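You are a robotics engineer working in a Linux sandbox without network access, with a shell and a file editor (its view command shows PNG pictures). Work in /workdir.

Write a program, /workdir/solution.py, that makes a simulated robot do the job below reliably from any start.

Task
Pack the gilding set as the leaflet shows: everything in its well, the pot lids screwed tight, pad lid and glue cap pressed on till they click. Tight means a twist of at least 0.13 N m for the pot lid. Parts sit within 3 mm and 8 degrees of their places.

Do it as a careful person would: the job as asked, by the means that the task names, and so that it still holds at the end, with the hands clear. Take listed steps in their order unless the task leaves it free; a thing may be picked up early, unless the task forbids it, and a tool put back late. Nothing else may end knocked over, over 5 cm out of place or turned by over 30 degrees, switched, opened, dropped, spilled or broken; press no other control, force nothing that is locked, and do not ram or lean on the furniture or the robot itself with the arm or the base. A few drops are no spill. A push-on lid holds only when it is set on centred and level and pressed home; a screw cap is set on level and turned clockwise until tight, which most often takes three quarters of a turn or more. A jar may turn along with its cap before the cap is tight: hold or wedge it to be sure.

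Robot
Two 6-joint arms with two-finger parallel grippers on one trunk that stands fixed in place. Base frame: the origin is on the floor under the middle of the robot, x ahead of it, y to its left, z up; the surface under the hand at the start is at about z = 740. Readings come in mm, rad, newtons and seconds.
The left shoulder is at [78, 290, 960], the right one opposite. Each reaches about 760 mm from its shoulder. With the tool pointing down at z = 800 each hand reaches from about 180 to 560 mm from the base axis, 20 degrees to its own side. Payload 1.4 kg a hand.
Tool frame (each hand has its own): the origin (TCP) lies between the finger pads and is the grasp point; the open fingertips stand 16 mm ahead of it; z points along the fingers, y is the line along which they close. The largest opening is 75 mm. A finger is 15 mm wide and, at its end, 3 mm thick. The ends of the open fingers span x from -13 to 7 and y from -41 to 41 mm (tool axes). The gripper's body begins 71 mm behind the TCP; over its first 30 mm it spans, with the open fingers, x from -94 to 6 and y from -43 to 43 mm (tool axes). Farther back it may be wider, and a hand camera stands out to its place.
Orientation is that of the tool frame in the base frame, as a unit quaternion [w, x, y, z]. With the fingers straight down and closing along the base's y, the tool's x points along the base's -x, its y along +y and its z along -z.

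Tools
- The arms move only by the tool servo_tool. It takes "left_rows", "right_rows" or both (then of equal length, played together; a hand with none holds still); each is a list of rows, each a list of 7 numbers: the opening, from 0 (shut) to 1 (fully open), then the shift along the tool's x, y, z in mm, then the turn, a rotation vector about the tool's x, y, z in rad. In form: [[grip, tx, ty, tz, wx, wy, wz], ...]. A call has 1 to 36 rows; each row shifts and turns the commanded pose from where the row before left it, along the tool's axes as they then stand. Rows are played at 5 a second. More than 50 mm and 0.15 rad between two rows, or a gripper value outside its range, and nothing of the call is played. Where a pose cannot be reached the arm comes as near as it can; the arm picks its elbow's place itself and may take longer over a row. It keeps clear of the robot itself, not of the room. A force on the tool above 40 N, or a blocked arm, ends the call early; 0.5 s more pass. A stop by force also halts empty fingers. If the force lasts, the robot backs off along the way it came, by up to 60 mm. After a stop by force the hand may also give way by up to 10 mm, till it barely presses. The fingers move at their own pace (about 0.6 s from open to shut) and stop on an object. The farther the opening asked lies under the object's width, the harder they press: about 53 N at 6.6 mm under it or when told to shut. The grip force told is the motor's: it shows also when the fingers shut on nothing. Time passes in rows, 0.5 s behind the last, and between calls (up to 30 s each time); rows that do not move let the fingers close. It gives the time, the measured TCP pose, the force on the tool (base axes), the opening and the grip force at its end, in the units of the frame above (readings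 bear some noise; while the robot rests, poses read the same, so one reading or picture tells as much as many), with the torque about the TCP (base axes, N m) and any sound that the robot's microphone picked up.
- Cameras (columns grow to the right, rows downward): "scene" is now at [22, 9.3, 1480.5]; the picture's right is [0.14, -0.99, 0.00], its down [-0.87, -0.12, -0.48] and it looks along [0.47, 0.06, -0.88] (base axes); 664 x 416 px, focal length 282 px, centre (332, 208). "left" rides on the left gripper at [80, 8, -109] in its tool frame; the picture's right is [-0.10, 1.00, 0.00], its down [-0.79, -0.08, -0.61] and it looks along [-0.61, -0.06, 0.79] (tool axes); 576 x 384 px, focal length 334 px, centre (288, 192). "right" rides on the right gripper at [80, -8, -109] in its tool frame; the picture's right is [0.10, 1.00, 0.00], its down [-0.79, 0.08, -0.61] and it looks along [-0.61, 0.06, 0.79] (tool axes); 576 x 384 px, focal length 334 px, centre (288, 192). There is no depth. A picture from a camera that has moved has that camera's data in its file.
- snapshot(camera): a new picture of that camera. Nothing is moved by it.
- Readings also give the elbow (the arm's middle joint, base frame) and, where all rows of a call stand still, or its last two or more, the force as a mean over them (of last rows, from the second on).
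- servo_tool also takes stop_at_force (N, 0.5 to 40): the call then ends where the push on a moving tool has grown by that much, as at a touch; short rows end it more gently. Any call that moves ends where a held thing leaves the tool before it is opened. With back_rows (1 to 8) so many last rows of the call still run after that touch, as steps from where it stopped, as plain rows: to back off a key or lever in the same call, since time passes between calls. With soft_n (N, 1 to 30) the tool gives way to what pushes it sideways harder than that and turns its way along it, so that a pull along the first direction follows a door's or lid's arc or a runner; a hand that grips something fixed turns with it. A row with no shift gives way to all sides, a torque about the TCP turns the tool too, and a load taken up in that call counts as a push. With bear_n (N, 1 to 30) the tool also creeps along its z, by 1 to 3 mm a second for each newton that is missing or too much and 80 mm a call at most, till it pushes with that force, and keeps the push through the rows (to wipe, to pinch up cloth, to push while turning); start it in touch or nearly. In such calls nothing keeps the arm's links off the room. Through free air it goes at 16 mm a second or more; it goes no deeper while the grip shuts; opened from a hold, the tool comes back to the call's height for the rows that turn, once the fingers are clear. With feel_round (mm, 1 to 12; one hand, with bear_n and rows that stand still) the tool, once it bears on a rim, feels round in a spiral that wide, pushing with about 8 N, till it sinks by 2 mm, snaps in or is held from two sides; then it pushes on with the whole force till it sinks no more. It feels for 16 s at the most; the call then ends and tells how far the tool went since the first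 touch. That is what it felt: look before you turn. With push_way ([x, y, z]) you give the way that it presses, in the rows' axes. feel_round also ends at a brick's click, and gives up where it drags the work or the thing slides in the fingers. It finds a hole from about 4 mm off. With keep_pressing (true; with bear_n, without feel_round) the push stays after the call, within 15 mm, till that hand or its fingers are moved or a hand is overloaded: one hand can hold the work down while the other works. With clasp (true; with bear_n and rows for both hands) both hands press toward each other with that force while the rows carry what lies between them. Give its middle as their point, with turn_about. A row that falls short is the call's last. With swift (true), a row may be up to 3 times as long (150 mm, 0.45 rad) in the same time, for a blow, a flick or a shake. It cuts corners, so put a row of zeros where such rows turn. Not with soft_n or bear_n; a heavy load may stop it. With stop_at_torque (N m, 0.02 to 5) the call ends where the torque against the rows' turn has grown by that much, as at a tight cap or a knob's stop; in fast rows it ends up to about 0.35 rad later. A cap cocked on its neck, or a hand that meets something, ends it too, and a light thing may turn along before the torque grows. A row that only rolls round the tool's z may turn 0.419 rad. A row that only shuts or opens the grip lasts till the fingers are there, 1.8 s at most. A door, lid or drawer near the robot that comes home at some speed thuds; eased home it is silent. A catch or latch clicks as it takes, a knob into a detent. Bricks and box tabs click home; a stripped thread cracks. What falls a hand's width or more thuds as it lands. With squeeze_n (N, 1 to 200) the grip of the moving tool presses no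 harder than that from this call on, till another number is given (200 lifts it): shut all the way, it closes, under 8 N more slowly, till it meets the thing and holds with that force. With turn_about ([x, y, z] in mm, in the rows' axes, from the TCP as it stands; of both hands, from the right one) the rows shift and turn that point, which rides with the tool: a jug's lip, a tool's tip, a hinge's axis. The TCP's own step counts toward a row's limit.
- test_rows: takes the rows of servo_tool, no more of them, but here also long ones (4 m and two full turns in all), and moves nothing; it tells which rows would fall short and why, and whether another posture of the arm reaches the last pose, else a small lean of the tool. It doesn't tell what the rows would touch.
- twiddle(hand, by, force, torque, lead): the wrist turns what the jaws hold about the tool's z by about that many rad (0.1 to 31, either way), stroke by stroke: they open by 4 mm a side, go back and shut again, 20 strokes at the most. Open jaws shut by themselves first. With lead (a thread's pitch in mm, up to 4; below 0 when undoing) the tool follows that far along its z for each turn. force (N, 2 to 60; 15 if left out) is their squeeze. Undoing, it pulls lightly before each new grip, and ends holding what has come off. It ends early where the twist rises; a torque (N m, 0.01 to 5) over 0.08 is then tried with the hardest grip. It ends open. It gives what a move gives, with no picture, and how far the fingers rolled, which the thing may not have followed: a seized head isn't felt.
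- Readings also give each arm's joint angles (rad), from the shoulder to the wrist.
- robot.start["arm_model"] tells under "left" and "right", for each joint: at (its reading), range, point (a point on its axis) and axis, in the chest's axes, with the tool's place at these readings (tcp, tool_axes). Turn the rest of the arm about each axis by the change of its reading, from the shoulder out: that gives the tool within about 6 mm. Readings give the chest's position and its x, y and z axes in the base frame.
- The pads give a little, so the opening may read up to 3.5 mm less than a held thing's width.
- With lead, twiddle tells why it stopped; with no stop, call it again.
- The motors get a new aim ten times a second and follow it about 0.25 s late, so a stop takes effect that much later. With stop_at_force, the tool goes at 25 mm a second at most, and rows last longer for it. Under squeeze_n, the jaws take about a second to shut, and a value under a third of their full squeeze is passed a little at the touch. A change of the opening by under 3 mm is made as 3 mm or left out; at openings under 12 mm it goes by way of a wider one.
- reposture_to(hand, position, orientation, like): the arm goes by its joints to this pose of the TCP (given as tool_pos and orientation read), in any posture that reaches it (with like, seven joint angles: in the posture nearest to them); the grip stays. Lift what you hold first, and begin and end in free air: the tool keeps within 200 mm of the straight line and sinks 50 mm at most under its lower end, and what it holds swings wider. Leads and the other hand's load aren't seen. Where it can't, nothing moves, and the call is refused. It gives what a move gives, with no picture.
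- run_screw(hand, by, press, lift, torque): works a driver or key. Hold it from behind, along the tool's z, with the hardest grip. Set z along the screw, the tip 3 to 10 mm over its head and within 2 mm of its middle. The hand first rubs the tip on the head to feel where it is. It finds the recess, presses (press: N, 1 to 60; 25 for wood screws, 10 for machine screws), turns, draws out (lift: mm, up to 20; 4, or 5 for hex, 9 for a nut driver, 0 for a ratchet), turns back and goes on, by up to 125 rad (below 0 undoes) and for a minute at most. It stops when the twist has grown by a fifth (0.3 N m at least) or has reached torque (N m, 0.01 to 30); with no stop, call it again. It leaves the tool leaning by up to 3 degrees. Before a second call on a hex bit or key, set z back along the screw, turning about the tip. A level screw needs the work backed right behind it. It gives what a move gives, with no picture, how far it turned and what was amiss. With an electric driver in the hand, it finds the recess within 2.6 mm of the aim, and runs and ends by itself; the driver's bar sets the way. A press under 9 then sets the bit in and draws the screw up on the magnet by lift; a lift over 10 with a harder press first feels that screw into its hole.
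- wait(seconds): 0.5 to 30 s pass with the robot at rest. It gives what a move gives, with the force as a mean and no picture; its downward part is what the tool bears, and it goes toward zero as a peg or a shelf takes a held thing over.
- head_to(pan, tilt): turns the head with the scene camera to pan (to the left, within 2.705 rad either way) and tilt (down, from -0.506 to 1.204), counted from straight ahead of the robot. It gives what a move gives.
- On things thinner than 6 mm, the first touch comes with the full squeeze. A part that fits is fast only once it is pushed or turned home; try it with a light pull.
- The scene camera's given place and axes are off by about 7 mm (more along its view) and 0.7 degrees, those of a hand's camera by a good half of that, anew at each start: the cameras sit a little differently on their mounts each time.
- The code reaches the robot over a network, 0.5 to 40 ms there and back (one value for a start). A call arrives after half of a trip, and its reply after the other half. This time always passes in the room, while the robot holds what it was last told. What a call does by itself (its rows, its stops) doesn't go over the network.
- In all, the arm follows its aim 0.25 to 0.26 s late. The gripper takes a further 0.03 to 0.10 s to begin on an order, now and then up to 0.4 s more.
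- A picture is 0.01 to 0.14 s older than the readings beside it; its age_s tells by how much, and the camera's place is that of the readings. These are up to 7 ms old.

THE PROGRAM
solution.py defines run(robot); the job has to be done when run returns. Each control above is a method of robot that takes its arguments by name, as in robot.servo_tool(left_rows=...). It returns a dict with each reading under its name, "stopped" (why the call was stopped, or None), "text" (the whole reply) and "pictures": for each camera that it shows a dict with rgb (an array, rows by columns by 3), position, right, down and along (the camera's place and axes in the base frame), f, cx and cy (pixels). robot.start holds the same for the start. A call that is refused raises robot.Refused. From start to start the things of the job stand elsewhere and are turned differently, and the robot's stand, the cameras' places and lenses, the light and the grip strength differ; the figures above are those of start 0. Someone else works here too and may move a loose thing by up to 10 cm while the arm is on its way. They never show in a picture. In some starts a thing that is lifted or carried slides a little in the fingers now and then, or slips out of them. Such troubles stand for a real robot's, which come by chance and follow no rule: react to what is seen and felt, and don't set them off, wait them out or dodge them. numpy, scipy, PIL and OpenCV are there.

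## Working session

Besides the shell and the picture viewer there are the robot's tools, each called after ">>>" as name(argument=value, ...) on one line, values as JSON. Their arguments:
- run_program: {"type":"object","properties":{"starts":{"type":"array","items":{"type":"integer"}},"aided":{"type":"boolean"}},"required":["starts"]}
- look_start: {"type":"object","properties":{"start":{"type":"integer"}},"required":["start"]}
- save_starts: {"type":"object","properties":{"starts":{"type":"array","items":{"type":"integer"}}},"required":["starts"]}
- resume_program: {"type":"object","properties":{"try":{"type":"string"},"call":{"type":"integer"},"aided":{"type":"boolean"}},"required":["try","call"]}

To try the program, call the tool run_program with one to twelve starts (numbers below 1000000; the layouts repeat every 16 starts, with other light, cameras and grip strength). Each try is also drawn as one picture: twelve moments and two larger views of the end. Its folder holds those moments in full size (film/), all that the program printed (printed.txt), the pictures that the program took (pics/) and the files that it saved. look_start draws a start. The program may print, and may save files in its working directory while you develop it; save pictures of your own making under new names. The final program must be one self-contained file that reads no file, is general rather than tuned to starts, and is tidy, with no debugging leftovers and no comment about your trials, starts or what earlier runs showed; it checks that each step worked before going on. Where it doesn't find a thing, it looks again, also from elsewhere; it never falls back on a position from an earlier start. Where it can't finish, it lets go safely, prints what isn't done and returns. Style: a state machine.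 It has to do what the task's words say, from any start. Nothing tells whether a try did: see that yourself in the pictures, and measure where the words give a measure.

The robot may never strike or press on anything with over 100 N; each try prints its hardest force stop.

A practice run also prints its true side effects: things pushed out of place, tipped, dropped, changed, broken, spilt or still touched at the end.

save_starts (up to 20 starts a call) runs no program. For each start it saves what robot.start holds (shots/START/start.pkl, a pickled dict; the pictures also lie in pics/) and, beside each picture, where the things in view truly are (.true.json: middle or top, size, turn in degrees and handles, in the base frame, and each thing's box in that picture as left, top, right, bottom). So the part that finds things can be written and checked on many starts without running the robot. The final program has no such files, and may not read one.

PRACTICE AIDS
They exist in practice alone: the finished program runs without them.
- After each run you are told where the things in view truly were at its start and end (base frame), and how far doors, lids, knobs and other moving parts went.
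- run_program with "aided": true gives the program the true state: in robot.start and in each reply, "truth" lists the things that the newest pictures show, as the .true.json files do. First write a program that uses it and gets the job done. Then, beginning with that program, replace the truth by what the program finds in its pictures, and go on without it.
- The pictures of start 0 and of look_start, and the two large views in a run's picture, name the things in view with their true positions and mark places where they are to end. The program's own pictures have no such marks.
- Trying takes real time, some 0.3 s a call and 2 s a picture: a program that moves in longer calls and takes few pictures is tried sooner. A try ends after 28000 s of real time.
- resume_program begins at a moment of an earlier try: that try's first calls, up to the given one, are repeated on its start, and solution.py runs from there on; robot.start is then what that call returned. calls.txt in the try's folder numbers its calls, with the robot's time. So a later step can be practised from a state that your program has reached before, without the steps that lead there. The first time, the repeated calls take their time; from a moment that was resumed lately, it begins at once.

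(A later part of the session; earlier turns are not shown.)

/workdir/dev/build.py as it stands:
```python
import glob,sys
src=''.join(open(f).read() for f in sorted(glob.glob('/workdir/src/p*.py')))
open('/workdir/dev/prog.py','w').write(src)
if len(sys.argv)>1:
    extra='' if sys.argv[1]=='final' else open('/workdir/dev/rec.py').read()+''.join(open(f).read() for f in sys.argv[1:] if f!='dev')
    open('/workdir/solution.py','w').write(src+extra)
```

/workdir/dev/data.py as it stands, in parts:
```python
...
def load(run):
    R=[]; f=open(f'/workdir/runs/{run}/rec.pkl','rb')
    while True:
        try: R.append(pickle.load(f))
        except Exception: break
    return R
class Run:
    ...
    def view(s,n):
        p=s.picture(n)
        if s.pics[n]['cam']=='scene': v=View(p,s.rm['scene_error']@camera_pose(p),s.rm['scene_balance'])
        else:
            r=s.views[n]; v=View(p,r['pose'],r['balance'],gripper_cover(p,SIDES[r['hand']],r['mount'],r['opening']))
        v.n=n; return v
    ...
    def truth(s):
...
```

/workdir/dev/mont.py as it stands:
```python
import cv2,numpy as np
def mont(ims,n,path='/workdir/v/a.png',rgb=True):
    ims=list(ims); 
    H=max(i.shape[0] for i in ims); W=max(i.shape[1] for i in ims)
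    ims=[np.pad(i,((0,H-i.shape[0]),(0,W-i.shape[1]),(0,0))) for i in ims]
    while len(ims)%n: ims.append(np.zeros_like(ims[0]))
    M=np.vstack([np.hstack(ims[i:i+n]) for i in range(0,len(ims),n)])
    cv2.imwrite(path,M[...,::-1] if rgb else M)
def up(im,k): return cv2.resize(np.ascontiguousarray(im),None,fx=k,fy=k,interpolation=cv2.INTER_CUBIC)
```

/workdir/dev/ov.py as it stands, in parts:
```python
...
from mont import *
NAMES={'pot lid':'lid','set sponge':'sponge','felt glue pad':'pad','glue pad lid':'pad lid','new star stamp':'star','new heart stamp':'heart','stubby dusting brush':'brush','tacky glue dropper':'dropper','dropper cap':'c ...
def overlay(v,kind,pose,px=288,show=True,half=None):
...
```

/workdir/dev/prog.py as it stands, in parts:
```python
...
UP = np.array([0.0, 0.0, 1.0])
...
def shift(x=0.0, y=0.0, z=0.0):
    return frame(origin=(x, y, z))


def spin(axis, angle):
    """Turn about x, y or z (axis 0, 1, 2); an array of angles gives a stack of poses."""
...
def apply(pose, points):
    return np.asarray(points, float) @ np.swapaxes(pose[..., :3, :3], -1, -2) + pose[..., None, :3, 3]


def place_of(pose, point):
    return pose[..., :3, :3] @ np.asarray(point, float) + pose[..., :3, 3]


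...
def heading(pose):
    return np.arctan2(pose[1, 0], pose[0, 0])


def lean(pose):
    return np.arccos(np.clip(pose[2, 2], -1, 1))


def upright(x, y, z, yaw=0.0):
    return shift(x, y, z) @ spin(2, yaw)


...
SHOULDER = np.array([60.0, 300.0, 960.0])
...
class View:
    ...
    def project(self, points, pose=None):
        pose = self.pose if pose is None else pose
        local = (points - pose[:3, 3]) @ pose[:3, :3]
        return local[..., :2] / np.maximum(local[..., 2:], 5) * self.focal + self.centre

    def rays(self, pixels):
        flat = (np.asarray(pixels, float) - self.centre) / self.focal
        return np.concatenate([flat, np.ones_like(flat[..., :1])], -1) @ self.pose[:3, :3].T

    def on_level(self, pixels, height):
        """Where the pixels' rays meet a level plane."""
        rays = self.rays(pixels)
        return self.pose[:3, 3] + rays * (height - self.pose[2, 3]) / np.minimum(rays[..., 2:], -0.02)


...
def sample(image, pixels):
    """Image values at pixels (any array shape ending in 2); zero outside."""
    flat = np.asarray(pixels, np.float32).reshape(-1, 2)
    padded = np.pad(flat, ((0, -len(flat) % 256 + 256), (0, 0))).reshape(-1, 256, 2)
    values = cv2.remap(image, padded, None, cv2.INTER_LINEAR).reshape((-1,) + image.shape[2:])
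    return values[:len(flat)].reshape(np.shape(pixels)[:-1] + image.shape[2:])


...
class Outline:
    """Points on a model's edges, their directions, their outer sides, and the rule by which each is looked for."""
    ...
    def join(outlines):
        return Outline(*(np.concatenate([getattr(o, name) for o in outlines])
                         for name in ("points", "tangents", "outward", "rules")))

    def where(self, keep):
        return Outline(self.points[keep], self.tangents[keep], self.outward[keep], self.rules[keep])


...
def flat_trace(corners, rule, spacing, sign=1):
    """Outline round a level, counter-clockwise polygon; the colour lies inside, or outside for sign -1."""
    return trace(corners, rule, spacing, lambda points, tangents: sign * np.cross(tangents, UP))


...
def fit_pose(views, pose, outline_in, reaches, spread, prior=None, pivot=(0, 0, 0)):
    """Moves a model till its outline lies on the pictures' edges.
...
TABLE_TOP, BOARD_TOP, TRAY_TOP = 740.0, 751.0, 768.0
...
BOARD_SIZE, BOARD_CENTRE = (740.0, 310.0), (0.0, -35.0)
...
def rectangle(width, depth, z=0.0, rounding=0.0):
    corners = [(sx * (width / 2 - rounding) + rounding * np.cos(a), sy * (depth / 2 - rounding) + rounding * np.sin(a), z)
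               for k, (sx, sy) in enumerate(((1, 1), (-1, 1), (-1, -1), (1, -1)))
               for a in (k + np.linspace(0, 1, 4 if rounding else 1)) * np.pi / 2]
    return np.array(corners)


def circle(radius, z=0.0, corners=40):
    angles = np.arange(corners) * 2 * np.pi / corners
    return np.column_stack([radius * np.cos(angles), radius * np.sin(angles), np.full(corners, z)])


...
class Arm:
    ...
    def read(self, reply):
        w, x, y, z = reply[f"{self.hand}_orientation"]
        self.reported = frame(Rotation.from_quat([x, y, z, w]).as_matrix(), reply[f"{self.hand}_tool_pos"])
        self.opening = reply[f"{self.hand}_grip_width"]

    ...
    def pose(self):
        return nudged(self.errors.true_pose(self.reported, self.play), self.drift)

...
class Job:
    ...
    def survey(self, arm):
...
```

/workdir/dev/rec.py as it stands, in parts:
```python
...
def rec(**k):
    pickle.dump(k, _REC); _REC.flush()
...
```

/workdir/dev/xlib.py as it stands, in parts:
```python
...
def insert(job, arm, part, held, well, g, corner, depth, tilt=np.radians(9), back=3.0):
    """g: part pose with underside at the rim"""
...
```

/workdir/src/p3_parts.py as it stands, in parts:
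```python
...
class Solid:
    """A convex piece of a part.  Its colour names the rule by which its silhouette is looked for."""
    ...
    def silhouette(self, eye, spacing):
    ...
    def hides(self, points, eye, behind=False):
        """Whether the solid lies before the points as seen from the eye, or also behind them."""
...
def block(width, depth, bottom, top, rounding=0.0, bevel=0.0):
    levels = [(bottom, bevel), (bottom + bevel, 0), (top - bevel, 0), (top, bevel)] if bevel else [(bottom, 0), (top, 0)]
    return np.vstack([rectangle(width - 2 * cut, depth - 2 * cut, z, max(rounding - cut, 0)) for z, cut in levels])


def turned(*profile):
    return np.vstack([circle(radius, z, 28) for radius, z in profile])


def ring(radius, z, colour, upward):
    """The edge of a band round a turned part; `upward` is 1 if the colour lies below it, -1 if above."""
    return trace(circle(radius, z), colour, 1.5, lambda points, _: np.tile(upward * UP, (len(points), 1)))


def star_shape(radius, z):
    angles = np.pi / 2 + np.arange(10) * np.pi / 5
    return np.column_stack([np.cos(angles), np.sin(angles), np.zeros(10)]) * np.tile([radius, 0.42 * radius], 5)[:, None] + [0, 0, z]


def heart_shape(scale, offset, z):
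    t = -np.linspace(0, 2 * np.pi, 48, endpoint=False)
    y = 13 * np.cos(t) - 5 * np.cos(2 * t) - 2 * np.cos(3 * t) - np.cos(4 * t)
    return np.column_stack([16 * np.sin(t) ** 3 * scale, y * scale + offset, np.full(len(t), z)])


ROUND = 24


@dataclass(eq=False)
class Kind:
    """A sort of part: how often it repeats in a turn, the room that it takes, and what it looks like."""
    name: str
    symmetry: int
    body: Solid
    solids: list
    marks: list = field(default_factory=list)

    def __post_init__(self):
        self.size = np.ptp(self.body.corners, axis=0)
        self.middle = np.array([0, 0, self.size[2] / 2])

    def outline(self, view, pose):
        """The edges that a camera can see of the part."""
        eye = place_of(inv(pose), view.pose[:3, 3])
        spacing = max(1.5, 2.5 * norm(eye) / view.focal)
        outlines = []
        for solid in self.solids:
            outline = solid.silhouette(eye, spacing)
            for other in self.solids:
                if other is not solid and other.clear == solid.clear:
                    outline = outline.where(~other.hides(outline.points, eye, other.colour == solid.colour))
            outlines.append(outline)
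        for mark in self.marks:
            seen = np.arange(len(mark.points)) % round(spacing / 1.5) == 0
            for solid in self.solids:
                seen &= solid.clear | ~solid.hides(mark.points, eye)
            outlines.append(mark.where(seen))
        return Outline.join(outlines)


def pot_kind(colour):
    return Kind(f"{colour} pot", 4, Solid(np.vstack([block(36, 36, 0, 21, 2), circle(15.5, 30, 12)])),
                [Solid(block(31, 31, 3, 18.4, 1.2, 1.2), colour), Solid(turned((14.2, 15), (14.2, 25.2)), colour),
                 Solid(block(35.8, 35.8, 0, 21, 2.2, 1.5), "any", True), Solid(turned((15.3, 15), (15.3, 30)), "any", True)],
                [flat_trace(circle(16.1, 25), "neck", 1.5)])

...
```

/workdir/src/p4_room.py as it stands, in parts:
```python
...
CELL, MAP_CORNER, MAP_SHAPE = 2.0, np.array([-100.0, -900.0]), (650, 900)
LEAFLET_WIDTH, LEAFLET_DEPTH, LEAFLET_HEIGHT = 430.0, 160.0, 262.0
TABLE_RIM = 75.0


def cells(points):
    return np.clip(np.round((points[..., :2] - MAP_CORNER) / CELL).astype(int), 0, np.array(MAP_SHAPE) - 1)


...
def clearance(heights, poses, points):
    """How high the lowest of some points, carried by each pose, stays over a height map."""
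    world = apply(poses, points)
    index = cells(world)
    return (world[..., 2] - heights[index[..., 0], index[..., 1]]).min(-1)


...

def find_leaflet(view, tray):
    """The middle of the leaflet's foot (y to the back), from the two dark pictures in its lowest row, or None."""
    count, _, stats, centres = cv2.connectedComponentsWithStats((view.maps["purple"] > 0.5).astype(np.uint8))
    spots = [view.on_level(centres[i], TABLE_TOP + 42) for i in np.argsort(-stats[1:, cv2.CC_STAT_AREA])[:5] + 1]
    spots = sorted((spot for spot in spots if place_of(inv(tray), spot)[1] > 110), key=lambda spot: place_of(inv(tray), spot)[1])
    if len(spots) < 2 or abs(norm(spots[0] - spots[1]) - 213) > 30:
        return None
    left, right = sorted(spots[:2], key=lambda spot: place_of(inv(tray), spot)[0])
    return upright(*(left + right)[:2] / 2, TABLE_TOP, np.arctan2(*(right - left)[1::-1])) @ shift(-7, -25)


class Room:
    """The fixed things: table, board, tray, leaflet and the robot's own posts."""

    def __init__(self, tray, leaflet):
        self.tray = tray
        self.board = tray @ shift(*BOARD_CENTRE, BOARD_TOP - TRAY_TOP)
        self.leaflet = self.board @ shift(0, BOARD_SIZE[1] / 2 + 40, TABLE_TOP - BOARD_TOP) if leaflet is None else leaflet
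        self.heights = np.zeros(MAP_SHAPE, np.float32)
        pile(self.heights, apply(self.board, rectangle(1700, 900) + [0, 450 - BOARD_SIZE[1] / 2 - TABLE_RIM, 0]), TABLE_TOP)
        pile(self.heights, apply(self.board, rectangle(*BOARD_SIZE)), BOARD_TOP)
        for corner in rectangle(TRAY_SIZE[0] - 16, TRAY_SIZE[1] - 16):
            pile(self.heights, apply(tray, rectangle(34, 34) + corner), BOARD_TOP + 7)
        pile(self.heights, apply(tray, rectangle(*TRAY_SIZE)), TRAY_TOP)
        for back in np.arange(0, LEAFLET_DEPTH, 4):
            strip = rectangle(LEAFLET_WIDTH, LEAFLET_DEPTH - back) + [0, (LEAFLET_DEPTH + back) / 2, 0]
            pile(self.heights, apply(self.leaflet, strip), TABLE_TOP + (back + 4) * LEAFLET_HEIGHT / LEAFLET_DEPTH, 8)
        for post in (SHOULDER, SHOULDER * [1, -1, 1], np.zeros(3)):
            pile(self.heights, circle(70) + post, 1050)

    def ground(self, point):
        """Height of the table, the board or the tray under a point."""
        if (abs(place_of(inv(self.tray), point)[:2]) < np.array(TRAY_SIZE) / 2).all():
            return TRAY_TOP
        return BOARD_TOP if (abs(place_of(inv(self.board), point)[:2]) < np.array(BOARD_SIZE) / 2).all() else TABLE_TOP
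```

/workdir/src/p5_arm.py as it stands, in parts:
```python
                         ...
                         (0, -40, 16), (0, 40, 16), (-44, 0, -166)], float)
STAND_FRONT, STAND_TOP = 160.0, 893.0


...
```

View /workdir/v/a.png

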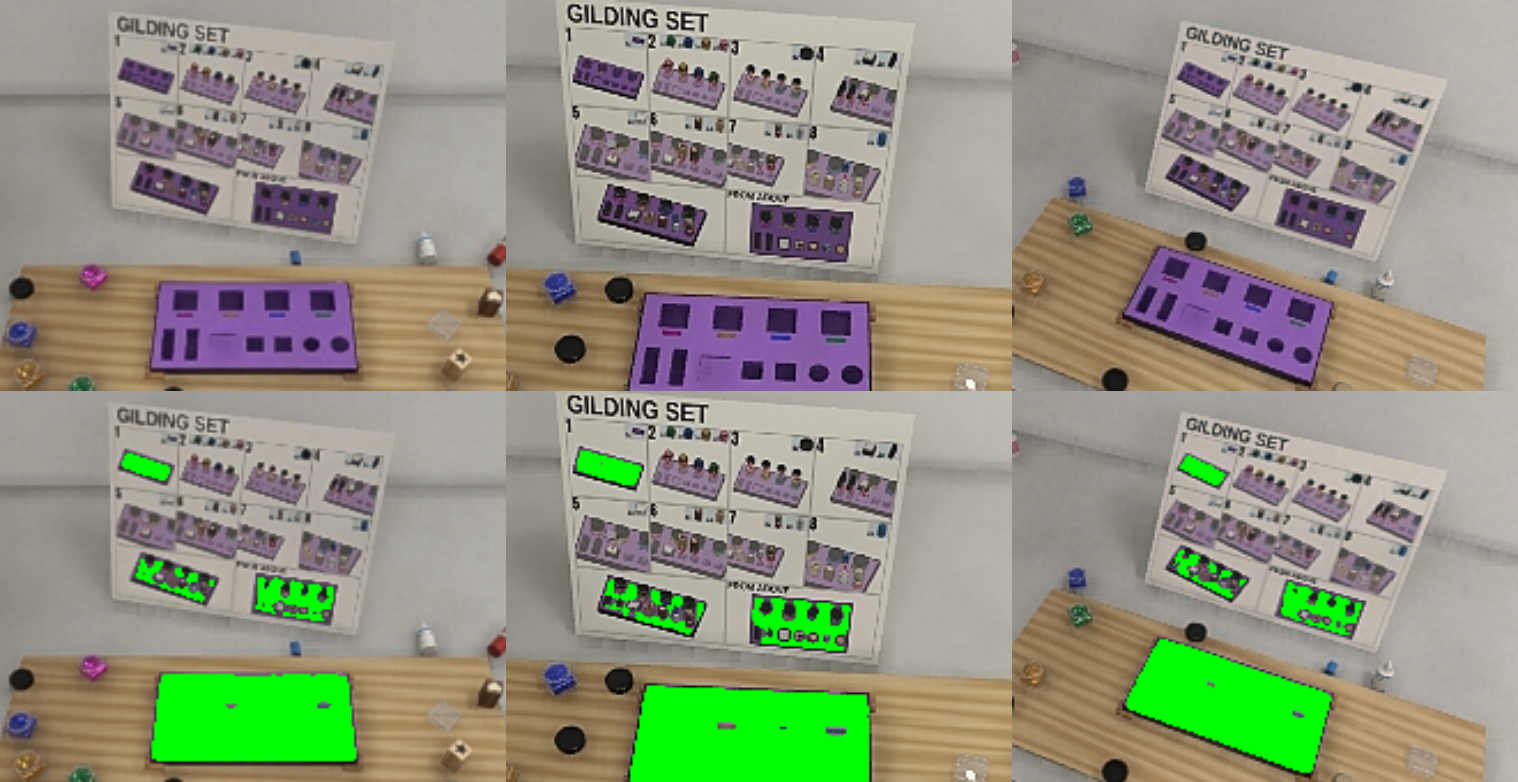

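```bash
cd /workdir/dev; cat > /tmp/a.py <<'E'
import sys,re; sys.path.insert(0,'/workdir/dev')
from data import *
import glob
for run in sorted(glob.glob('/workdir/runs/*/rec.pkl')):
    run=run.split('/')[-2]
    for x in load(run):
        t=[t for t in (x.get('truth') or []) if 'leaflet' in t['name']] if isinstance(x,dict) else []
        if t: print(run,t[0]); break
r=Run('009_start0'); W=r.room.tray@inv(upright(482,50,768,-np.pi/2))
ims=[]
for lean_ in (28,):
  P=W@upright(767,61,873,np.radians(-86))@spin(0,np.radians(90-lean_))
  best=sorted(r.views,key=lambda n:-sample(r.view(n).open,r.view(n).project(apply(P,rectangle(300,200)))).sum())[:2]
  for n in [max(k for k in r.pics if r.pics[k]['cam']=='scene')]+best:
    v=r.view(n); a,b=np.meshgrid(np.arange(-250,250,1.),np.arange(190,-190,-1.)); pts=np.stack([a,b,0*a],-1)
    im=np.clip(sample(v.rgb,v.project(apply(P,pts.reshape(-1,3))).reshape(a.shape+(2,))),0,255).astype(np.uint8).copy()
    for g in range(-200,201,50): cv2.line(im,(g+250,0),(g+250,380),(255,0,0),1) if g%100==0 else 0
    for g in range(-150,151,50): cv2.line(im,(0,190-g),(20,190-g),(255,0,0))
    ims.append(im)
cv2.imwrite('/workdir/v/a.png',np.hstack(ims)[...,::-1])
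E
python /tmp/a.py
```

```text
(no output)
```

View /workdir/v/a.png

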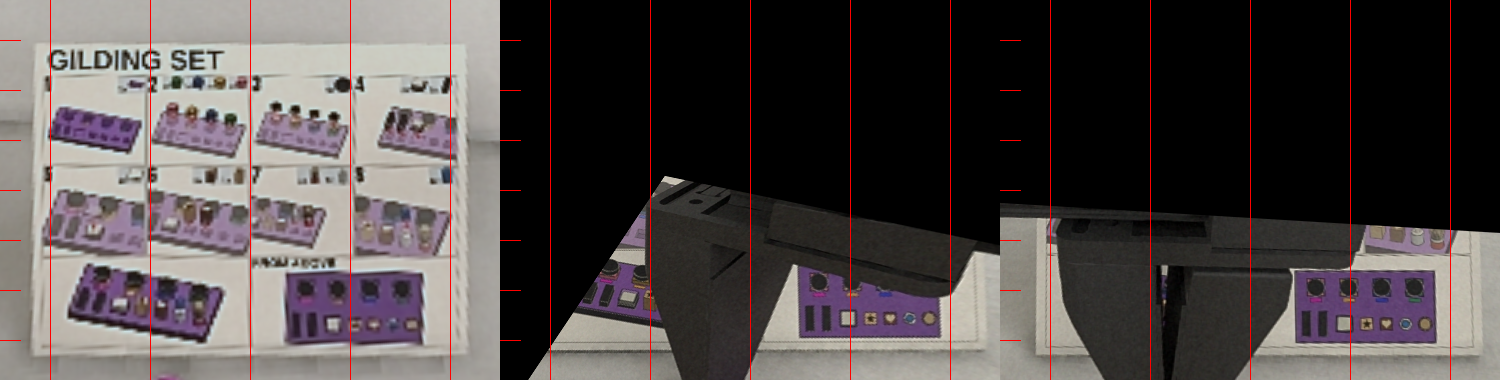

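```bash
cd /workdir/dev; cat > /tmp/a.py <<'E'
import sys,re; sys.path.insert(0,'/workdir/dev')
from data import *
r=Run('009_start0'); W=r.room.tray@inv(upright(482,50,768,-np.pi/2))
P=W@upright(767,61,873,np.radians(-86))@spin(0,np.radians(62))
best=sorted(r.views,key=lambda n:-sample(r.view(n).open,r.view(n).project(apply(P,rectangle(300,200)))).sum())[:2]
vs=r.view(max(k for k in r.pics if r.pics[k]['cam']=='scene')); vh=r.view(best[1])
px=lambda v,a,b: v.project(place_of(P,(a-250,190-b,0)))
foot=[vh.on_level(px(vh,36,355),740),vh.on_level(px(vh,480,355),740)]; print(foot,norm(foot[1]-foot[0]))
f2=[vs.on_level(px(vs,32,355),740),vs.on_level(px(vs,468,355),740)]; print(f2,norm(f2[1]-f2[0]))
L=upright(*(f2[0]+f2[1])/2,np.arctan2(*(f2[1]-f2[0])[1::-1])); print(L[:3,3],np.degrees(heading(L)))
def hit(v,p,S):
    n=S[:3,2]; d=v.rays(p); o=v.pose[:3,3]; return o+d*((S[:3,3]-o)@n)/(d@n)
for ln in (22,26,30,34):
    S=L@spin(0,np.radians(90-ln)); t=[place_of(inv(L),hit(vs,px(vs,a,43),S)) for a in (35,466)]; print(ln,t,norm(t[1]-t[0]))
def blobs(v,tray):
    m=cv2.morphologyEx((v.maps['purple']>.5).astype(np.uint8),cv2.MORPH_CLOSE,np.ones((5,5),np.uint8))
    C=[cv2.moments(cv2.convexHull(c)) for c in cv2.findContours(m,cv2.RETR_EXTERNAL,cv2.CHAIN_APPROX_SIMPLE)[0]]
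    return [(c['m00'],np.array([c['m10'],c['m01']])/c['m00']) for c in C if c['m00']>60]
S=L@spin(0,np.radians(62))
for a,c in blobs(vs,None): print(a,place_of(inv(L),hit(vs,c,S)))
for i in range(8):
    r=Run(f'009_start{i}'); v=r.view(sorted(k for k in r.pics if r.pics[k]['cam']=='scene')[1]); print(i,[(int(a)) for a,c in blobs(v,None)])
E
python /tmp/a.py
```

```text
[array([671.98, 277.48, 740.  ]), array([ 702.12, -146.43,  740.  ])] 424.9843708648502
[array([675.22, 281.87, 740.  ]), array([ 705.62, -145.73,  740.  ])] 428.68351905845986
[690.42  68.07 740.  ] -85.93268495328633
22 [array([-203.95,  115.97,  287.04]), array([205.3 , 115.97, 287.04])] 409.24881872580806
26 [array([-208.93,  134.72,  276.22]), array([210.03, 134.72, 276.22])] 418.9554284605089
30 [array([-213.85,  153.29,  265.51]), array([214.71, 153.29, 265.51])] 428.5677377208817
34 [array([-218.78,  171.86,  254.79]), array([219.4 , 171.86, 254.79])] 438.1802097698775
3869.5 [ -10.97  -81.57 -153.41]
680.5 [102.22  22.46  42.23]
417.0 [-107.26   24.64   46.34]
219.0 [-153.52  104.67  196.86]
0 [3862, 680, 438, 226]
1 [3145, 476, 288, 132]
2 [3184, 531, 367, 176]
3 [4364, 783, 501, 247]
4 [5871, 1023, 687, 350]
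5 [4979, 1009, 610, 324]
6 [4676, 781, 487, 247]
7 [2894, 482, 265, 119]
```

```bash
cd /workdir && python - <<'E'
p='src/p4_room.py'; s=open(p).read()
old=s[s.index('def find_leaflet'):s.index('class Room')]
new='''def patches(view, colour, closing=3):
    """Convex outlines of the patches of one colour, the largest first."""
    mask = ((view.maps[colour] > 0.5) * view.open).astype(np.uint8)
    mask = cv2.morphologyEx(mask, cv2.MORPH_CLOSE, np.ones((closing, closing), np.uint8))
    hulls = [cv2.convexHull(contour).astype(np.float32)
             for contour in cv2.findContours(mask, cv2.RETR_EXTERNAL, cv2.CHAIN_APPROX_SIMPLE)[0]]
    return sorted((hull for hull in hulls if cv2.contourArea(hull) > 4), key=cv2.contourArea, reverse=True)


def centroid(hull):
    moments = cv2.moments(hull)
    return np.array([moments["m10"], moments["m01"]]) / max(moments["m00"], 1e-6)


def find_leaflet(view, tray):
    """The middle of the leaflet's foot (y to the back), from its three dark pictures, or None."""
    spots = np.array([centroid(hull) for hull in patches(view, "purple", 5)[1:4]])
    if len(spots) < 3:
        return None
    fit = least_squares(lambda p: (view.project(apply(upright(*p[:2], TABLE_TOP, p[2]), LEAFLET_PICTURES)) - spots).ravel(),
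                        [*place_of(tray, (0, 200, 0))[:2], heading(tray)], x_scale=[200, 200, 1])
    return upright(*fit.x[:2], TABLE_TOP, fit.x[2]) if abs(fit.fun).max() < 5 else None


'''
s=s.replace(old,new).replace("LEAFLET_WIDTH, LEAFLET_DEPTH, LEAFLET_HEIGHT = 430.0, 160.0, 262.0","LEAFLET_WIDTH, LEAFLET_DEPTH, LEAFLET_HEIGHT = 430.0, 153.0, 266.0\nLEAFLET_PICTURES = np.array([(102.0, 24, 42), (-107, 26, 46), (-155, 112, 194)])")
open(p,'w').write(s)
E
cd dev; python build.py; cat > /tmp/a.py <<'E'
import sys,re; sys.path.insert(0,'/workdir/dev')
from data import *
ims=[]
for i in range(8):
    r=Run(f'009_start{i}')
    for n in sorted(k for k in r.pics if r.pics[k]['cam']=='scene')[1:]:
        v=r.view(n); L=find_leaflet(v,r.room.tray)
        print(i,None if L is None else (place_of(inv(r.room.tray),L[:3,3]),np.degrees(heading(L)-heading(r.room.tray)).round(1)),end=' ')
    print()
    im=np.clip(v.rgb,0,255).astype(np.uint8).copy(); q=v.project(apply(L,[(-214,0,0),(214,0,0),(214,153,266),(-214,153,266)]))
    cv2.polylines(im,[q.round().astype(np.int32)],True,(255,0,0)); c=q.mean(0).astype(int); im=np.pad(im,((100,100),(100,100),(0,0)))
    ims.append(cv2.resize(im[c[1]+20:c[1]+180,c[0]:c[0]+200],None,fx=1.6,fy=1.6))
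cv2.imwrite('/workdir/v/a.png',np.vstack([np.hstack(ims[:4]),np.hstack(ims[4:])])[...,::-1])
E
python /tmp/a.py
```

```text
0 (array([ -4.23, 194.44, -28.  ]), np.float64(4.1)) 0 (array([ -4.26, 194.58, -28.  ]), np.float64(4.1)) 
1 (array([-39.08, 213.4 , -28.  ]), np.float64(-10.9)) 1 (array([-39.01, 213.3 , -28.  ]), np.float64(-11.0)) 
2 (array([ 31.31, 187.62, -28.  ]), np.float64(-4.2)) 2 (array([ 31.09, 187.66, -28.  ]), np.float64(-4.3)) 
3 (array([-49.34, 159.7 , -28.  ]), np.float64(-4.0)) 3 (array([-50.27, 159.79, -28.  ]), np.float64(-4.1)) 
4 (array([-20.66, 198.65, -28.  ]), np.float64(6.4)) 4 (array([-20.61, 198.59, -28.  ]), np.float64(6.5)) 
5 (array([-18.96, 208.89, -28.  ]), np.float64(-4.4)) 5 (array([-18.9 , 208.89, -28.  ]), np.float64(-4.3)) 
6 (array([-12.66, 179.48, -28.  ]), np.float64(-2.8)) 6 (array([-12.67, 179.26, -28.  ]), np.float64(-2.9)) 
7 (array([-14.31, 207.1 , -28.  ]), np.float64(0.4)) 7 (array([-14.09, 207.18, -28.  ]), np.float64(0.3)) 
```

View /workdir/v/a.png

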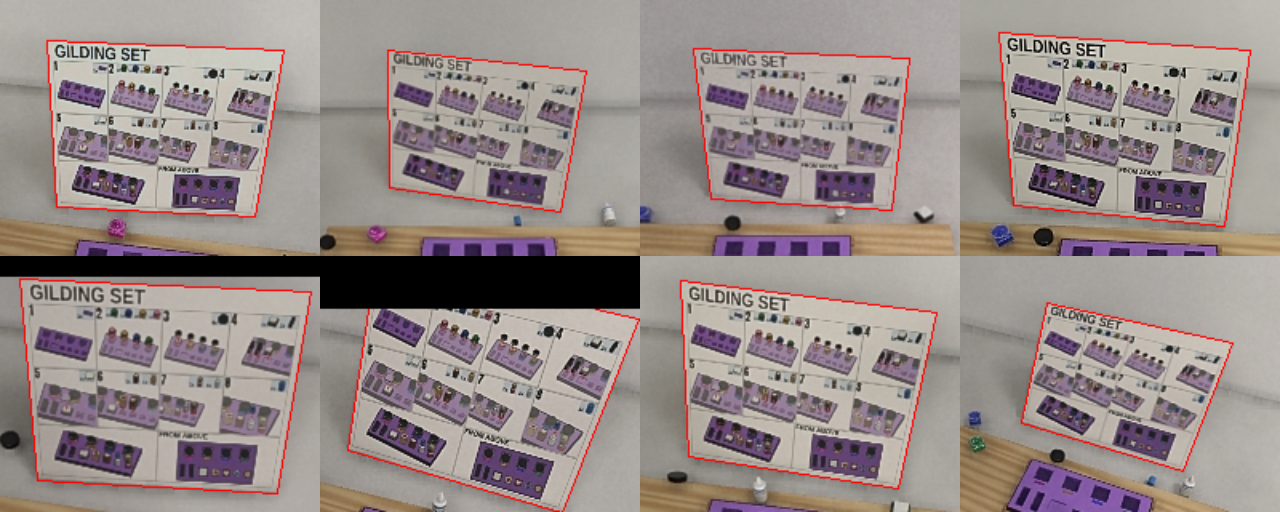

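```bash
cd /workdir && python - <<'E'
p='src/p3_parts.py'; s=open(p).read()
old=s[s.index('ROUND = 24'):s.index('@dataclass(eq=False)\nclass Part')]
new='''ROUND = 24


@dataclass(eq=False)
class Kind:
    """A sort of part: its shape, its looks and where it may be gripped."""
    name: str
    symmetry: int          # how often it repeats in a turn
    body: Solid            # the room that it takes
    solids: list           # pieces whose silhouettes show
    marks: list            # further edges that show
    colour: str            # the colour by which it is spotted ...
    patch: np.ndarray      # ... and the corners of the piece that has it
    width: float           # between the fingers
    grip_heights: tuple    # of the fingertips over its underside

    def __post_init__(self):
        self.size = np.ptp(self.body.corners, axis=0)
        self.middle = np.array([0, 0, self.size[2] / 2])

    def outline(self, view, pose):
        """The edges that a camera can see of the part."""
        eye = place_of(inv(pose), view.pose[:3, 3])
        spacing = max(1.5, 2.5 * norm(eye) / view.focal)
        outlines = []
        for solid in self.solids:
            outline = solid.silhouette(eye, spacing)
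            for other in self.solids:
                if other is not solid and other.clear == solid.clear:
                    outline = outline.where(~other.hides(outline.points, eye, other.colour == solid.colour))
            outlines.append(outline)
        for mark in self.marks:
            seen = np.arange(len(mark.points)) % round(spacing / 1.5) == 0
            for solid in self.solids:
                seen &= solid.clear | ~solid.hides(mark.points, eye)
            outlines.append(mark.where(seen))
        return Outline.join(outlines)


def pot_kind(colour):
    flakes = [block(31, 31, 3, 18.4, 1.2, 1.2), turned((14.2, 15), (14.2, 25.2))]
    glass = [block(35.8, 35.8, 0, 21, 2.2, 1.5), turned((15.3, 15), (15.3, 30))]
    return Kind(f"{colour} pot", 4, Solid(np.vstack([block(36, 36, 0, 21, 2), circle(15.5, 30, 12)])),
                [Solid(piece, colour) for piece in flakes] + [Solid(piece, "any", True) for piece in glass],
                [flat_trace(circle(16.1, 25), "neck", 1.5)], colour, np.vstack(flakes), 36, (15, 7))


def sponge_kind(name, width):
    foam = block(51, width - 0.25, 0, 24.25, 1.5, 1)
    return Kind(name, 2, Solid(block(51, width, 0, 25)), [Solid(foam, "black")], [], "black", foam, width, (15,))


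POT_COLOURS = ("magenta", "gold", "blue", "green")
PINCHED_SPONGE = sponge_kind("pinched sponge", 11)
LID_SHAPE = turned((18.45, 0), (18.45, 10.45), (17.65, 11.25))
PAD_SHAPES = [block(34.5, 34.5, 0, 9.6, 1.5, 1), block(31.75, 31.75, 5, 14, 2)]
STAMP_SHAPE = block(23.6, 23.6, 0, 41.6, 1.5, 1)
HANDLE_SHAPE = turned((11.8, 0), (12.8, 1), (12.8, 29))
CAP_SHAPE = turned((7.75, 0), (7.75, 20.9), (6.75, 21.9))
KINDS = {kind.name: kind for kind in [
    *map(pot_kind, POT_COLOURS),
    sponge_kind("sponge", 17),
    Kind("lid", ROUND, Solid(turned((19, 0), (19, 11))), [Solid(LID_SHAPE, "black")],
         [flat_trace(circle(18.8, 9.75), "brim", 1.5)], "black", LID_SHAPE, 38, (3,)),
    Kind("pad", 4, Solid(np.vstack([block(35, 35, 0, 10), rectangle(27, 27, 19)])),
         [Solid(piece, "black") for piece in PAD_SHAPES] + [Solid(block(26, 26, 14, 18, 1), "any")],
         [], "black", np.vstack(PAD_SHAPES), 35, (5.5, 3)),
    Kind("pad lid", 4, Solid(block(35, 35, 0, 12)), [],
         [flat_trace(rectangle(34.25, 34.25, 1, 3), "rim", 1.5), flat_trace(rectangle(34, 34, 11.5, 3), "rim", 1.5)],
         "clear", rectangle(34, 34, 11.5), 35, (3,)),
    Kind("star", 1, Solid(block(24, 24, 0, 42)), [Solid(STAMP_SHAPE, "any")],
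         [flat_trace(star_shape(10.4, 41.6), "black", 1.5)], "black", star_shape(8.5, 41.6), 24, (25, 16)),
    Kind("heart", 1, Solid(block(24, 24, 0, 42)), [Solid(STAMP_SHAPE, "any")],
         [flat_trace(heart_shape(0.59, 1, 41.6), "light", 1.5)], "brown", STAMP_SHAPE, 24, (25, 16)),
    Kind("brush", ROUND, Solid(turned((13, 0), (15, 55), (12, 63))),
         [Solid(HANDLE_SHAPE, "red"), Solid(turned((12.8, 29), (12.8, 42.25)), "any"),
          Solid(turned((14, 42.25), (15.25, 55.1), (14.5, 58), (12.5, 61), (3, 63)), "any")],
         [ring(12.8, 29, "red", 1)], "red", HANDLE_SHAPE, 27, (24,)),
    Kind("dropper", ROUND, Solid(turned((12, 0), (12, 38), (2, 60))),
         [Solid(turned((11.1, 0), (12.1, 1), (12.1, 38), (7.25, 43)), "any"), Solid(turned((6, 43), (6, 47), (1.5, 59.6)), "any")],
         [ring(12.1, 31.1, "sky", -1), ring(12.1, 36.4, "sky", 1)], "sky", turned((12.1, 31.1), (12.1, 36.4)), 24, (22,)),
    Kind("cap", ROUND, Solid(turned((8, 0), (8, 22))), [Solid(CAP_SHAPE, "sky")], [], "sky", CAP_SHAPE, 16, (5,))]}
COUNTS = {name: {"lid": 4, "sponge": 2}.get(name, 1) for name in KINDS}


'''
open(p,'w').write(s.replace(old,new))
p='src/p4_room.py'; s=open(p).read()
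s+='''
    def supports(self, point):
        """Planes on which a part near a point may rest: the ground, and slopes down from the board's edge."""
        local = place_of(inv(self.board), point)
        planes = [shift(z=height) for height in {self.ground(point + corner) for corner in rectangle(16, 16)}]
        for quarter in range(4):
            edge = spin(2, quarter * np.pi / 2) @ shift(x=BOARD_SIZE[quarter % 2] / 2)
            beyond, along, _ = place_of(inv(edge), local)
            if -8 < beyond < 26 and abs(along) < BOARD_SIZE[1 - quarter % 2] / 2 + 15:
                planes += [self.board @ edge @ spin(1, slope) for slope in (0.3, 0.5)]
        return planes

    def in_the_open(self, point, eye):
        """Whether a point lies over the table, within the arms' reach, and is not behind the leaflet."""
        ray = np.linspace(point + 25 * UP, eye, 40)[:20]
        return (self.heights[tuple(cells(point))] >= TABLE_TOP and point[0] > STAND_FRONT
                and np.hypot(point[0] - SHOULDER[0], abs(point[1]) - SHOULDER[1]) < 760
                and clearance(self.heights, np.eye(4), ray) > 0)
'''
s=s.replace("TABLE_RIM = 75.0","TABLE_RIM = 75.0\nSTAND_FRONT, STAND_TOP = 160.0, 893.0")
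open(p,'w').write(s)
p='src/p5_arm.py'; s=open(p).read(); open(p,'w').write(s.replace("STAND_FRONT, STAND_TOP = 160.0, 893.0\n",""))
E
cat > src/p4b_finding.py <<'E'


# ------------------------------------------------------------------------------------------- finding the parts

@dataclass(eq=False)
class Sighting(Part):
    share: float = 0.0
    rating: float = 0.0


def postures(kind):
    """The ways in which a part can stand or lie on a level plane, with every turn that looks different."""
    turns = np.arange(0, 2 * np.pi / kind.symmetry - 0.01, np.pi / 8) if kind.symmetry != ROUND else [0.0]
    poses = [spin(2, turn) for turn in turns]
    if kind.name == "sponge":
        poses += [spin(2, turn) @ spin(0, np.pi / 2) for turn in turns]
    elif kind.name not in ("lid", "pad", "pad lid"):
        poses += [spin(2, turn) @ spin(0, np.pi / 2) for turn in np.arange(16) * np.pi / 8]
    poses = np.array(poses)
    poses[:, 2, 3] = -apply(poses, kind.body.corners)[..., 2].min(1)
    return poses


POSTURES = {name: postures(kind) for name, kind in KINDS.items()}


def likeness(view, kind, pose, patch):
    """How well a colour patch in a picture and the part's coloured piece cover each other (0 to 1)."""
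    hull = cv2.convexHull(view.project(apply(pose, kind.patch)).astype(np.float32))
    common = cv2.intersectConvexConvex(hull, patch)[0]
    return common / (cv2.contourArea(hull) + cv2.contourArea(patch) - common + 1e-6)


def guesses(room, view, kind, pixel):
    """Resting poses that put the part's coloured piece at a pixel, each with the tilt that it may still have."""
    eye, ray, centre = view.pose[:3, 3], view.rays(pixel), kind.patch.mean(0)
    for plane in room.supports(view.on_level(pixel, BOARD_TOP + centre[2])):
        sloping = lean(plane) > 0
        for posture in POSTURES[kind.name]:
            if not (sloping and lean(posture) > 0):
                pose = plane @ posture
                anchor = place_of(pose, centre)
                spot = eye + ray * ((anchor - eye) @ plane[:3, 2]) / (ray @ plane[:3, 2])
                yield shift(*spot - anchor) @ pose, 0.08 if sloping else 0.012


def sight(view, kind, pose, tilt, outline_in=None, reach=3.0, height=1.2):
    """Fits a part to a picture from a guess that may be off by `reach` mm."""
    pixels = np.clip(reach * view.focal / norm(pose[:3, 3] - view.pose[:3, 3]), 2.5, 16)
    fit = fit_pose([view], pose, outline_in or kind.outline, (pixels, max(pixels / 2, 2), 1.7, 1.5),
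                   [reach, reach, height, tilt, tilt, 0.2], pivot=kind.middle)
    return Sighting(kind, fit.pose, fit.share, fit.count / (fit.count / max(fit.share, 0.01) + 8))


def clear_lid_spots(room, view):
    """Pixels at which thin bright lines form a square of the pad lid's size."""
    pale = cv2.GaussianBlur(view.rgb.min(2), (0, 0), 0.8)
    lines = np.clip(pale / (cv2.medianBlur(np.clip(pale, 0, 255).astype(np.uint8), 9) + 10.0) - 0.96, 0, 0.12)
    middle = view.on_level(view.centre, BOARD_TOP)
    x, y = np.meshgrid(*[np.arange(-260, 260, 1.25)] * 2)
    points = np.stack([x, y, np.full(x.shape, 11.5)], -1) + middle
    plan = sample((lines * cv2.erode(view.open, np.ones((7, 7)))).astype(np.float32), view.project(points))
    best = np.zeros(plan.shape, np.float32)
    for turn in np.arange(12) * np.pi / 24:
        sides = []
        for quarter in range(4):
            side = apply(spin(2, turn + quarter * np.pi / 2), [(17, -14, 0), (17, 14, 0)])[:, :2] / 1.25 + 20
            stroke = cv2.line(np.zeros((41, 41), np.float32), *(side * 16).astype(int), 1.0, 2, cv2.LINE_8, 4)
            sides.append(cv2.filter2D(plan, -1, stroke / stroke.sum()))
        best = np.maximum(best, np.sort(sides, axis=0)[:2].mean(0))
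    rows, columns = np.nonzero((best == cv2.dilate(best, np.ones((25, 25)))) & (best > 0.008))
    spots = [points[rows[i], columns[i]] for i in np.argsort(-best[rows, columns])]
    return [view.project(spot) for spot in spots if room.in_the_open(spot, view.pose[:3, 3])][:6]


def spot_parts(room, view, kinds, wanted=lambda spot: True):
    """The best sighting of each of some kinds at each patch of its colour, at spots that are wanted."""
    sightings = []
    for colour in {kind.colour for kind in kinds}:
        if colour == "clear":
            seeds = [(pixel, None) for pixel in clear_lid_spots(room, view)]
        else:
            seeds = [(centroid(patch), patch) for patch in patches(view, colour)[:40]]
        for pixel, patch in seeds:
            spot = view.on_level(pixel, BOARD_TOP + 12)
            if not (wanted(spot) and room.in_the_open(spot, view.pose[:3, 3])):
                continue
            if patch is not None and not 30 < cv2.contourArea(patch) * (norm(spot - view.pose[:3, 3]) / view.focal) ** 2 < 4000:
                continue
            for kind in (kind for kind in kinds if kind.colour == colour):
                sightings += best_sighting(room, view, kind, pixel, patch)
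    return sightings


def best_sighting(room, view, kind, pixel, patch):
    """A list with the best fit of one kind at a patch; it is empty if the patch is of another size or shape."""
    def cover(pose):
        return 1.0 if patch is None else likeness(view, kind, pose, patch)

    rated = sorted(((cover(pose), pose, tilt) for pose, tilt in guesses(room, view, kind, pixel)), key=lambda guess: -guess[0])
    if rated[0][0] < 0.3:
        return []
    groups = {}
    for alike, pose, tilt in rated:
        if alike > 0.6 * rated[0][0]:
            groups.setdefault((tilt, lean(pose) > 1), []).append((pose, tilt))
    tries = 8 if kind.name == "star" else 4 if kind.name == "pad lid" else 3
    fits = [(sight(view, kind, *guess), guess[1]) for group in groups.values() for guess in group[:tries]]
    if kind.symmetry == 1:
        best, tilt = max(fits, key=lambda fit: fit[0].rating)
        fits += [(sight(view, kind, best.pose @ spin(2, quarter * np.pi / 2), tilt, reach=1.5), tilt) for quarter in (1, 2, 3)]
    for sighting, _ in fits:
        sighting.alike = cover(sighting.pose)
        sighting.rating *= np.sqrt(sighting.alike)
    return [max((sighting for sighting, _ in fits), key=lambda sighting: sighting.rating)]
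E
cd dev; python build.py; cat > det.py <<'E'
from ov import *
import sys,time
def run(i):
    r=Run(i); sc=[k for k in r.pics if r.pics[k]['cam']=='scene']; r.room=Room(r.room.tray,find_leaflet(r.view(sc[-1]),r.room.tray))
    T=[t for t in r.truth() if t['name'] in NAMES]; out=[]; t0=time.time()
    for n in r.survey():
        v=r.view(n)
        for s in spot_parts(r.room,v,list(KINDS.values()),lambda p:r.room.ground(p)!=TRAY_TOP):
            t=min(T,key=lambda t:norm(t['world']-s.middle)); d=s.middle-t['world']
            out.append(dict(run=i,n=n,name=s.kind.name,pose=s.pose,share=s.share,rating=s.rating,alike=s.alike,d=d,true=NAMES[t['name']] if norm(d)<20 else None,t=t,tilt=np.degrees(lean(s.pose))))
    print(i,len(T),len(out),round(time.time()-t0,1),flush=True)
    return T,out
if __name__=='__main__':
    from multiprocessing import Pool
    cv2.setNumThreads(1)
    R=Pool(2).map(run,[f'009_start{i}' for i in range(8)],1); pickle.dump(R,open('det.pkl','wb'))
E
cat > detrep.py <<'E'
from ov import *
R=pickle.load(open('det.pkl','rb'))
for name in KINDS:
    good=[];bad=[]
    for T,out in R:
        for t in T:
            if NAMES[t['name']]==name:
                c=[o for o in out if o['name']==name and o['true']==name and o['t']['centre']==t['centre']]
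                if c:
                    b=max(c,key=lambda o:o['rating']); flag='' if abs(b['tilt']-t['tilt'])<7 and norm(b['d'])<6 else f"!({b['run'][-1]}:{b['n']} d{norm(b['d']):.0f} t{b['tilt']:.0f}/{t['tilt']})"
                    good.append(f"{b['rating']:.2f}{flag}")
                else: good.append(f"MISS{out[0]['run'][-1]}{t['centre']}")
        bad+=[(round(o['rating'],2),o['run'][-1],o['n'],o['true']) for o in out if o['name']==name and o['true']!=name]
    print(name,' '.join(sorted(good)[:7]+[g for g in sorted(good)[7:] if len(g)>4]),'| false',[tuple(map(str,b)) for b in sorted(bad,key=lambda b:-b[0])[:3]])
E
OMP_NUM_THREADS=1 python det.py; python detrep.py
```

```text
009_start0 17 196 22.8
009_start1 17 214 32.2
009_start2 17 182 21.6
009_start3 17 202 26.6
009_start4 17 194 24.4
009_start5 17 225 33.6
009_start6 17 180 26.5
009_start7 17 188 21.0
magenta pot 0.23!(6:37 d5 t91/21) 0.43!(5:47 d9 t1/22) 0.54 0.63 0.67 0.69 0.69 | false []
gold pot 0.35 0.39 0.40 0.41 0.45 0.48!(4:47 d5 t90/0) 0.53 | false [('0.11', '6', '94', 'None'), ('0.11', '7', '42', 'None')]
blue pot 0.55 0.64 0.67 0.69 0.71 0.73 0.73 | false [('0.11', '7', '85', 'None')]
green pot 0.53 0.62 0.63 0.64 0.65 0.67 0.74 | false []
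sponge 0.19!(4:88 d7 t90/0) 0.81 0.82 0.83 0.84 0.84 0.85 | false [('0.37', '0', '35', 'None'), ('0.35', '5', '35', 'None'), ('0.34', '5', '92', 'None')]
lid 0.32!(7:36 d7 t0/23) 0.59!(6:43 d3 t18/33) 0.70 0.70 0.71 0.72 0.73 0.84!(1:35 d10 t0/32) 0.86!(5:35 d6 t0/20) | false [('0.44', '5', '86', 'pad'), ('0.4', '0', '80', 'pad'), ('0.39', '3', '35', 'pad')]
pad 0.18 0.32!(2:88 d12 t14/0) 0.34!(6:92 d8 t0/0) 0.68 0.74 0.80 0.82 | false [('0.41', '3', '45', 'lid'), ('0.4', '2', '82', 'lid'), ('0.4', '5', '47', 'lid')]
pad lid 0.56!(3:90 d8 t1/0) 0.88 0.90 0.91 0.91 0.91 0.92 | false [('0.54', '3', '47', 'magenta pot'), ('0.53', '3', '35', 'green pot'), ('0.53', '5', '41', 'blue pot')]
star 0.66 0.66 0.69 0.74 0.76 0.80 0.80 | false [('0.47', '6', '82', 'green pot'), ('0.46', '4', '47', 'blue pot'), ('0.45', '5', '43', 'blue pot')]
heart 0.81 0.83 0.84 0.85 0.85 0.85 0.86 | false [('0.33', '7', '36', 'None'), ('0.32', '0', '35', 'None'), ('0.3', '0', '92', 'None')]
brush 0.11!(4:96 d13 t0/0) 0.18!(2:92 d8 t0/0) 0.50 0.88 MISS0[362.0, -62.0, 782.0] MISS3[290.0, -339.0, 771.0] MISS5[368.0, -296.0, 771.0] MISS7[439.0, -81.0, 782.0] | false [('0.41', '1', '89', 'None'), ('0.16', '1', '37', 'magenta pot')]
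dropper 0.46 MISS0[320.0, -342.0, 770.0] MISS1[643.0, -278.0, 752.0] MISS2[615.0, -22.0, 770.0] MISS4[584.0, -216.0, 770.0] MISS5[639.0, 118.0, 781.0] MISS6[535.0, 159.0, 781.0] MISS7[675.0, -109.0, 770.0] | false [('0.41', '0', '92', 'cap'), ('0.34', '4', '47', 'blue pot'), ('0.34', '6', '88', 'cap')]
cap 0.75!(1:85 d10 t31/90) 0.76 0.77 0.77 0.78!(7:87 d8 t90/90) 0.79 0.79 | false [('0.31', '4', '47', 'blue pot'), ('0.28', '4', '45', 'blue pot'), ('0.21', '5', '43', 'blue pot')]
```

```bash
cd /workdir/dev; cat > /tmp/a.py <<'E'
import sys,re; sys.path.insert(0,'/workdir/dev')
from ov import *
r=Run('009_start7'); ims=[]
for n in r.survey():
    v=r.view(n); im=np.clip(v.rgb,0,255).astype(np.uint8); im=cv2.resize(im,None,fx=.66,fy=.66,interpolation=cv2.INTER_AREA); cv2.putText(im,f"{n} {np.degrees(np.arccos(-v.pose[2,2])):.0f}",(5,15),0,.5,(255,0,0),2); ims.append(im)
mont(ims,4)
E
python /tmp/a.py
```

```text
(no output)
```

View /workdir/v/a.png

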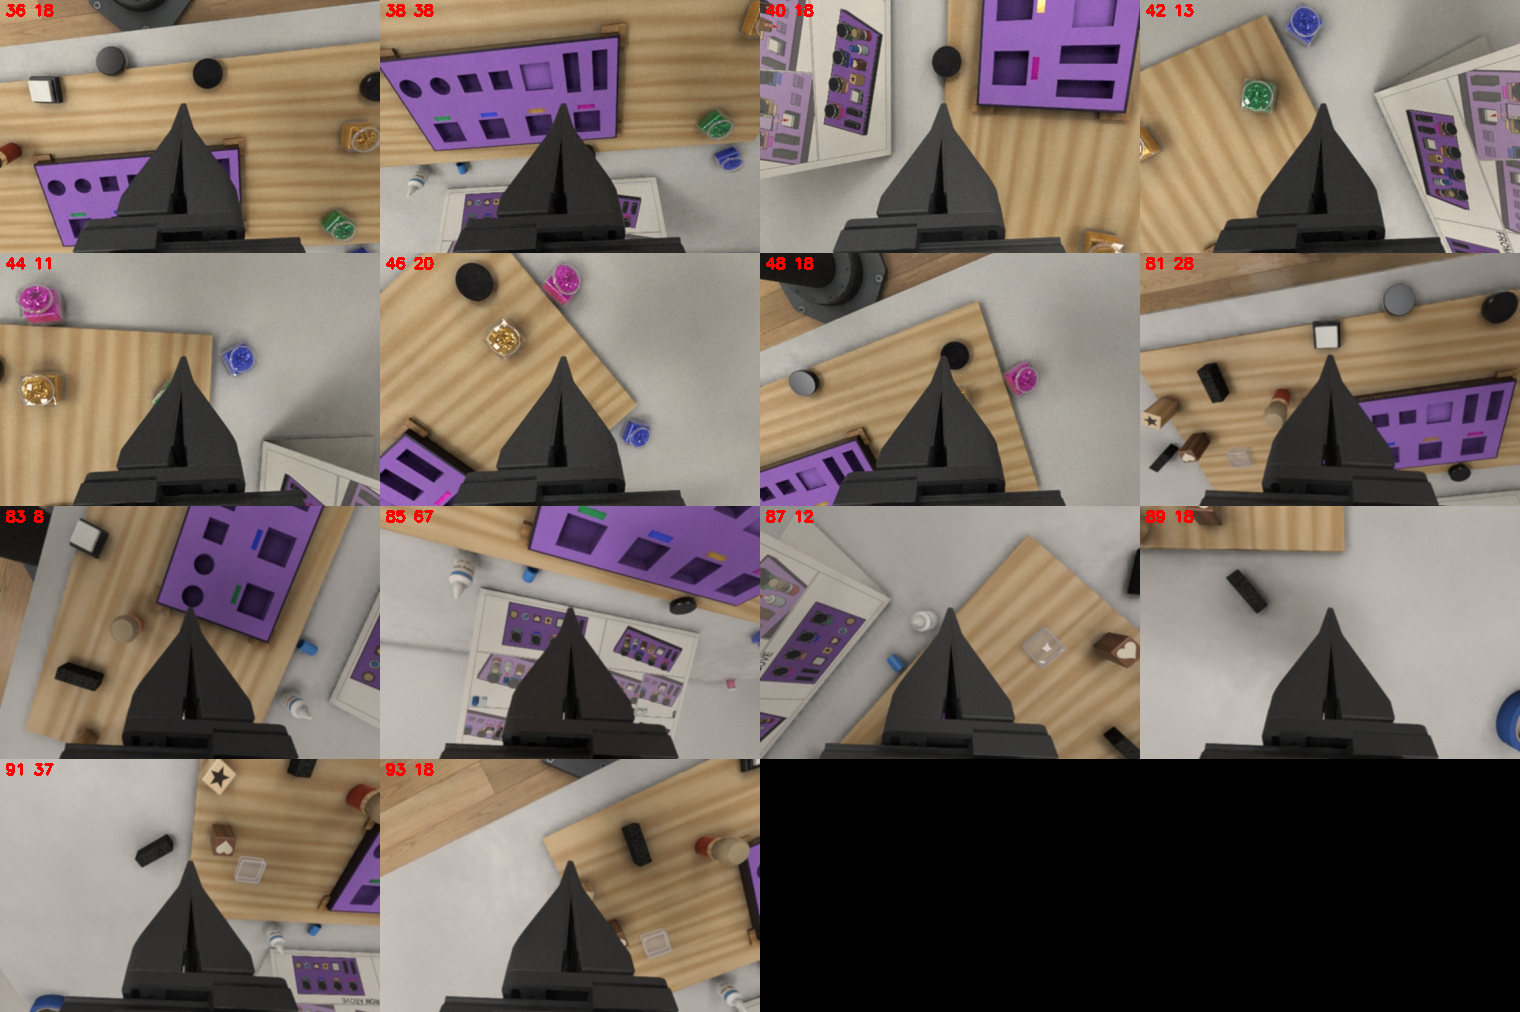

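```bash
cd /workdir/dev; cat > /tmp/a.py <<'E'
import sys,re; sys.path.insert(0,'/workdir/dev')
from ov import *
ims=[]
for i in range(8):
  r=Run(f'009_start{i}'); T=r.truth()
  for nm,col in (('stubby dusting brush','red'),('tacky glue dropper','sky')):
    t=[t for t in T if t['name']==nm][0]; k=0
    for n in r.survey():
        v=r.view(n); c=v.project(t['world'])
        if sample(v.open,c+np.array([[0,0],[15,15],[-15,-15],[15,-15],[-15,15]])).min()>.9 and k<2:
            k+=1; a=cv2.getRectSubPix(np.clip(v.rgb,0,255).astype(np.uint8),(80,80),tuple(c)); m=cv2.getRectSubPix(v.maps[col].astype(np.float32),(80,80),tuple(c))
            b=a.copy(); b[m>.5]=(0,255,0); im=cv2.resize(np.hstack([a,b]),None,fx=1.6,fy=1.6); cv2.putText(im,f'{i}:{n}',(2,12),0,.45,(255,0,0)); ims.append(im)
mont(ims,6)
E
python /tmp/a.py
```

```text
(no output)
```

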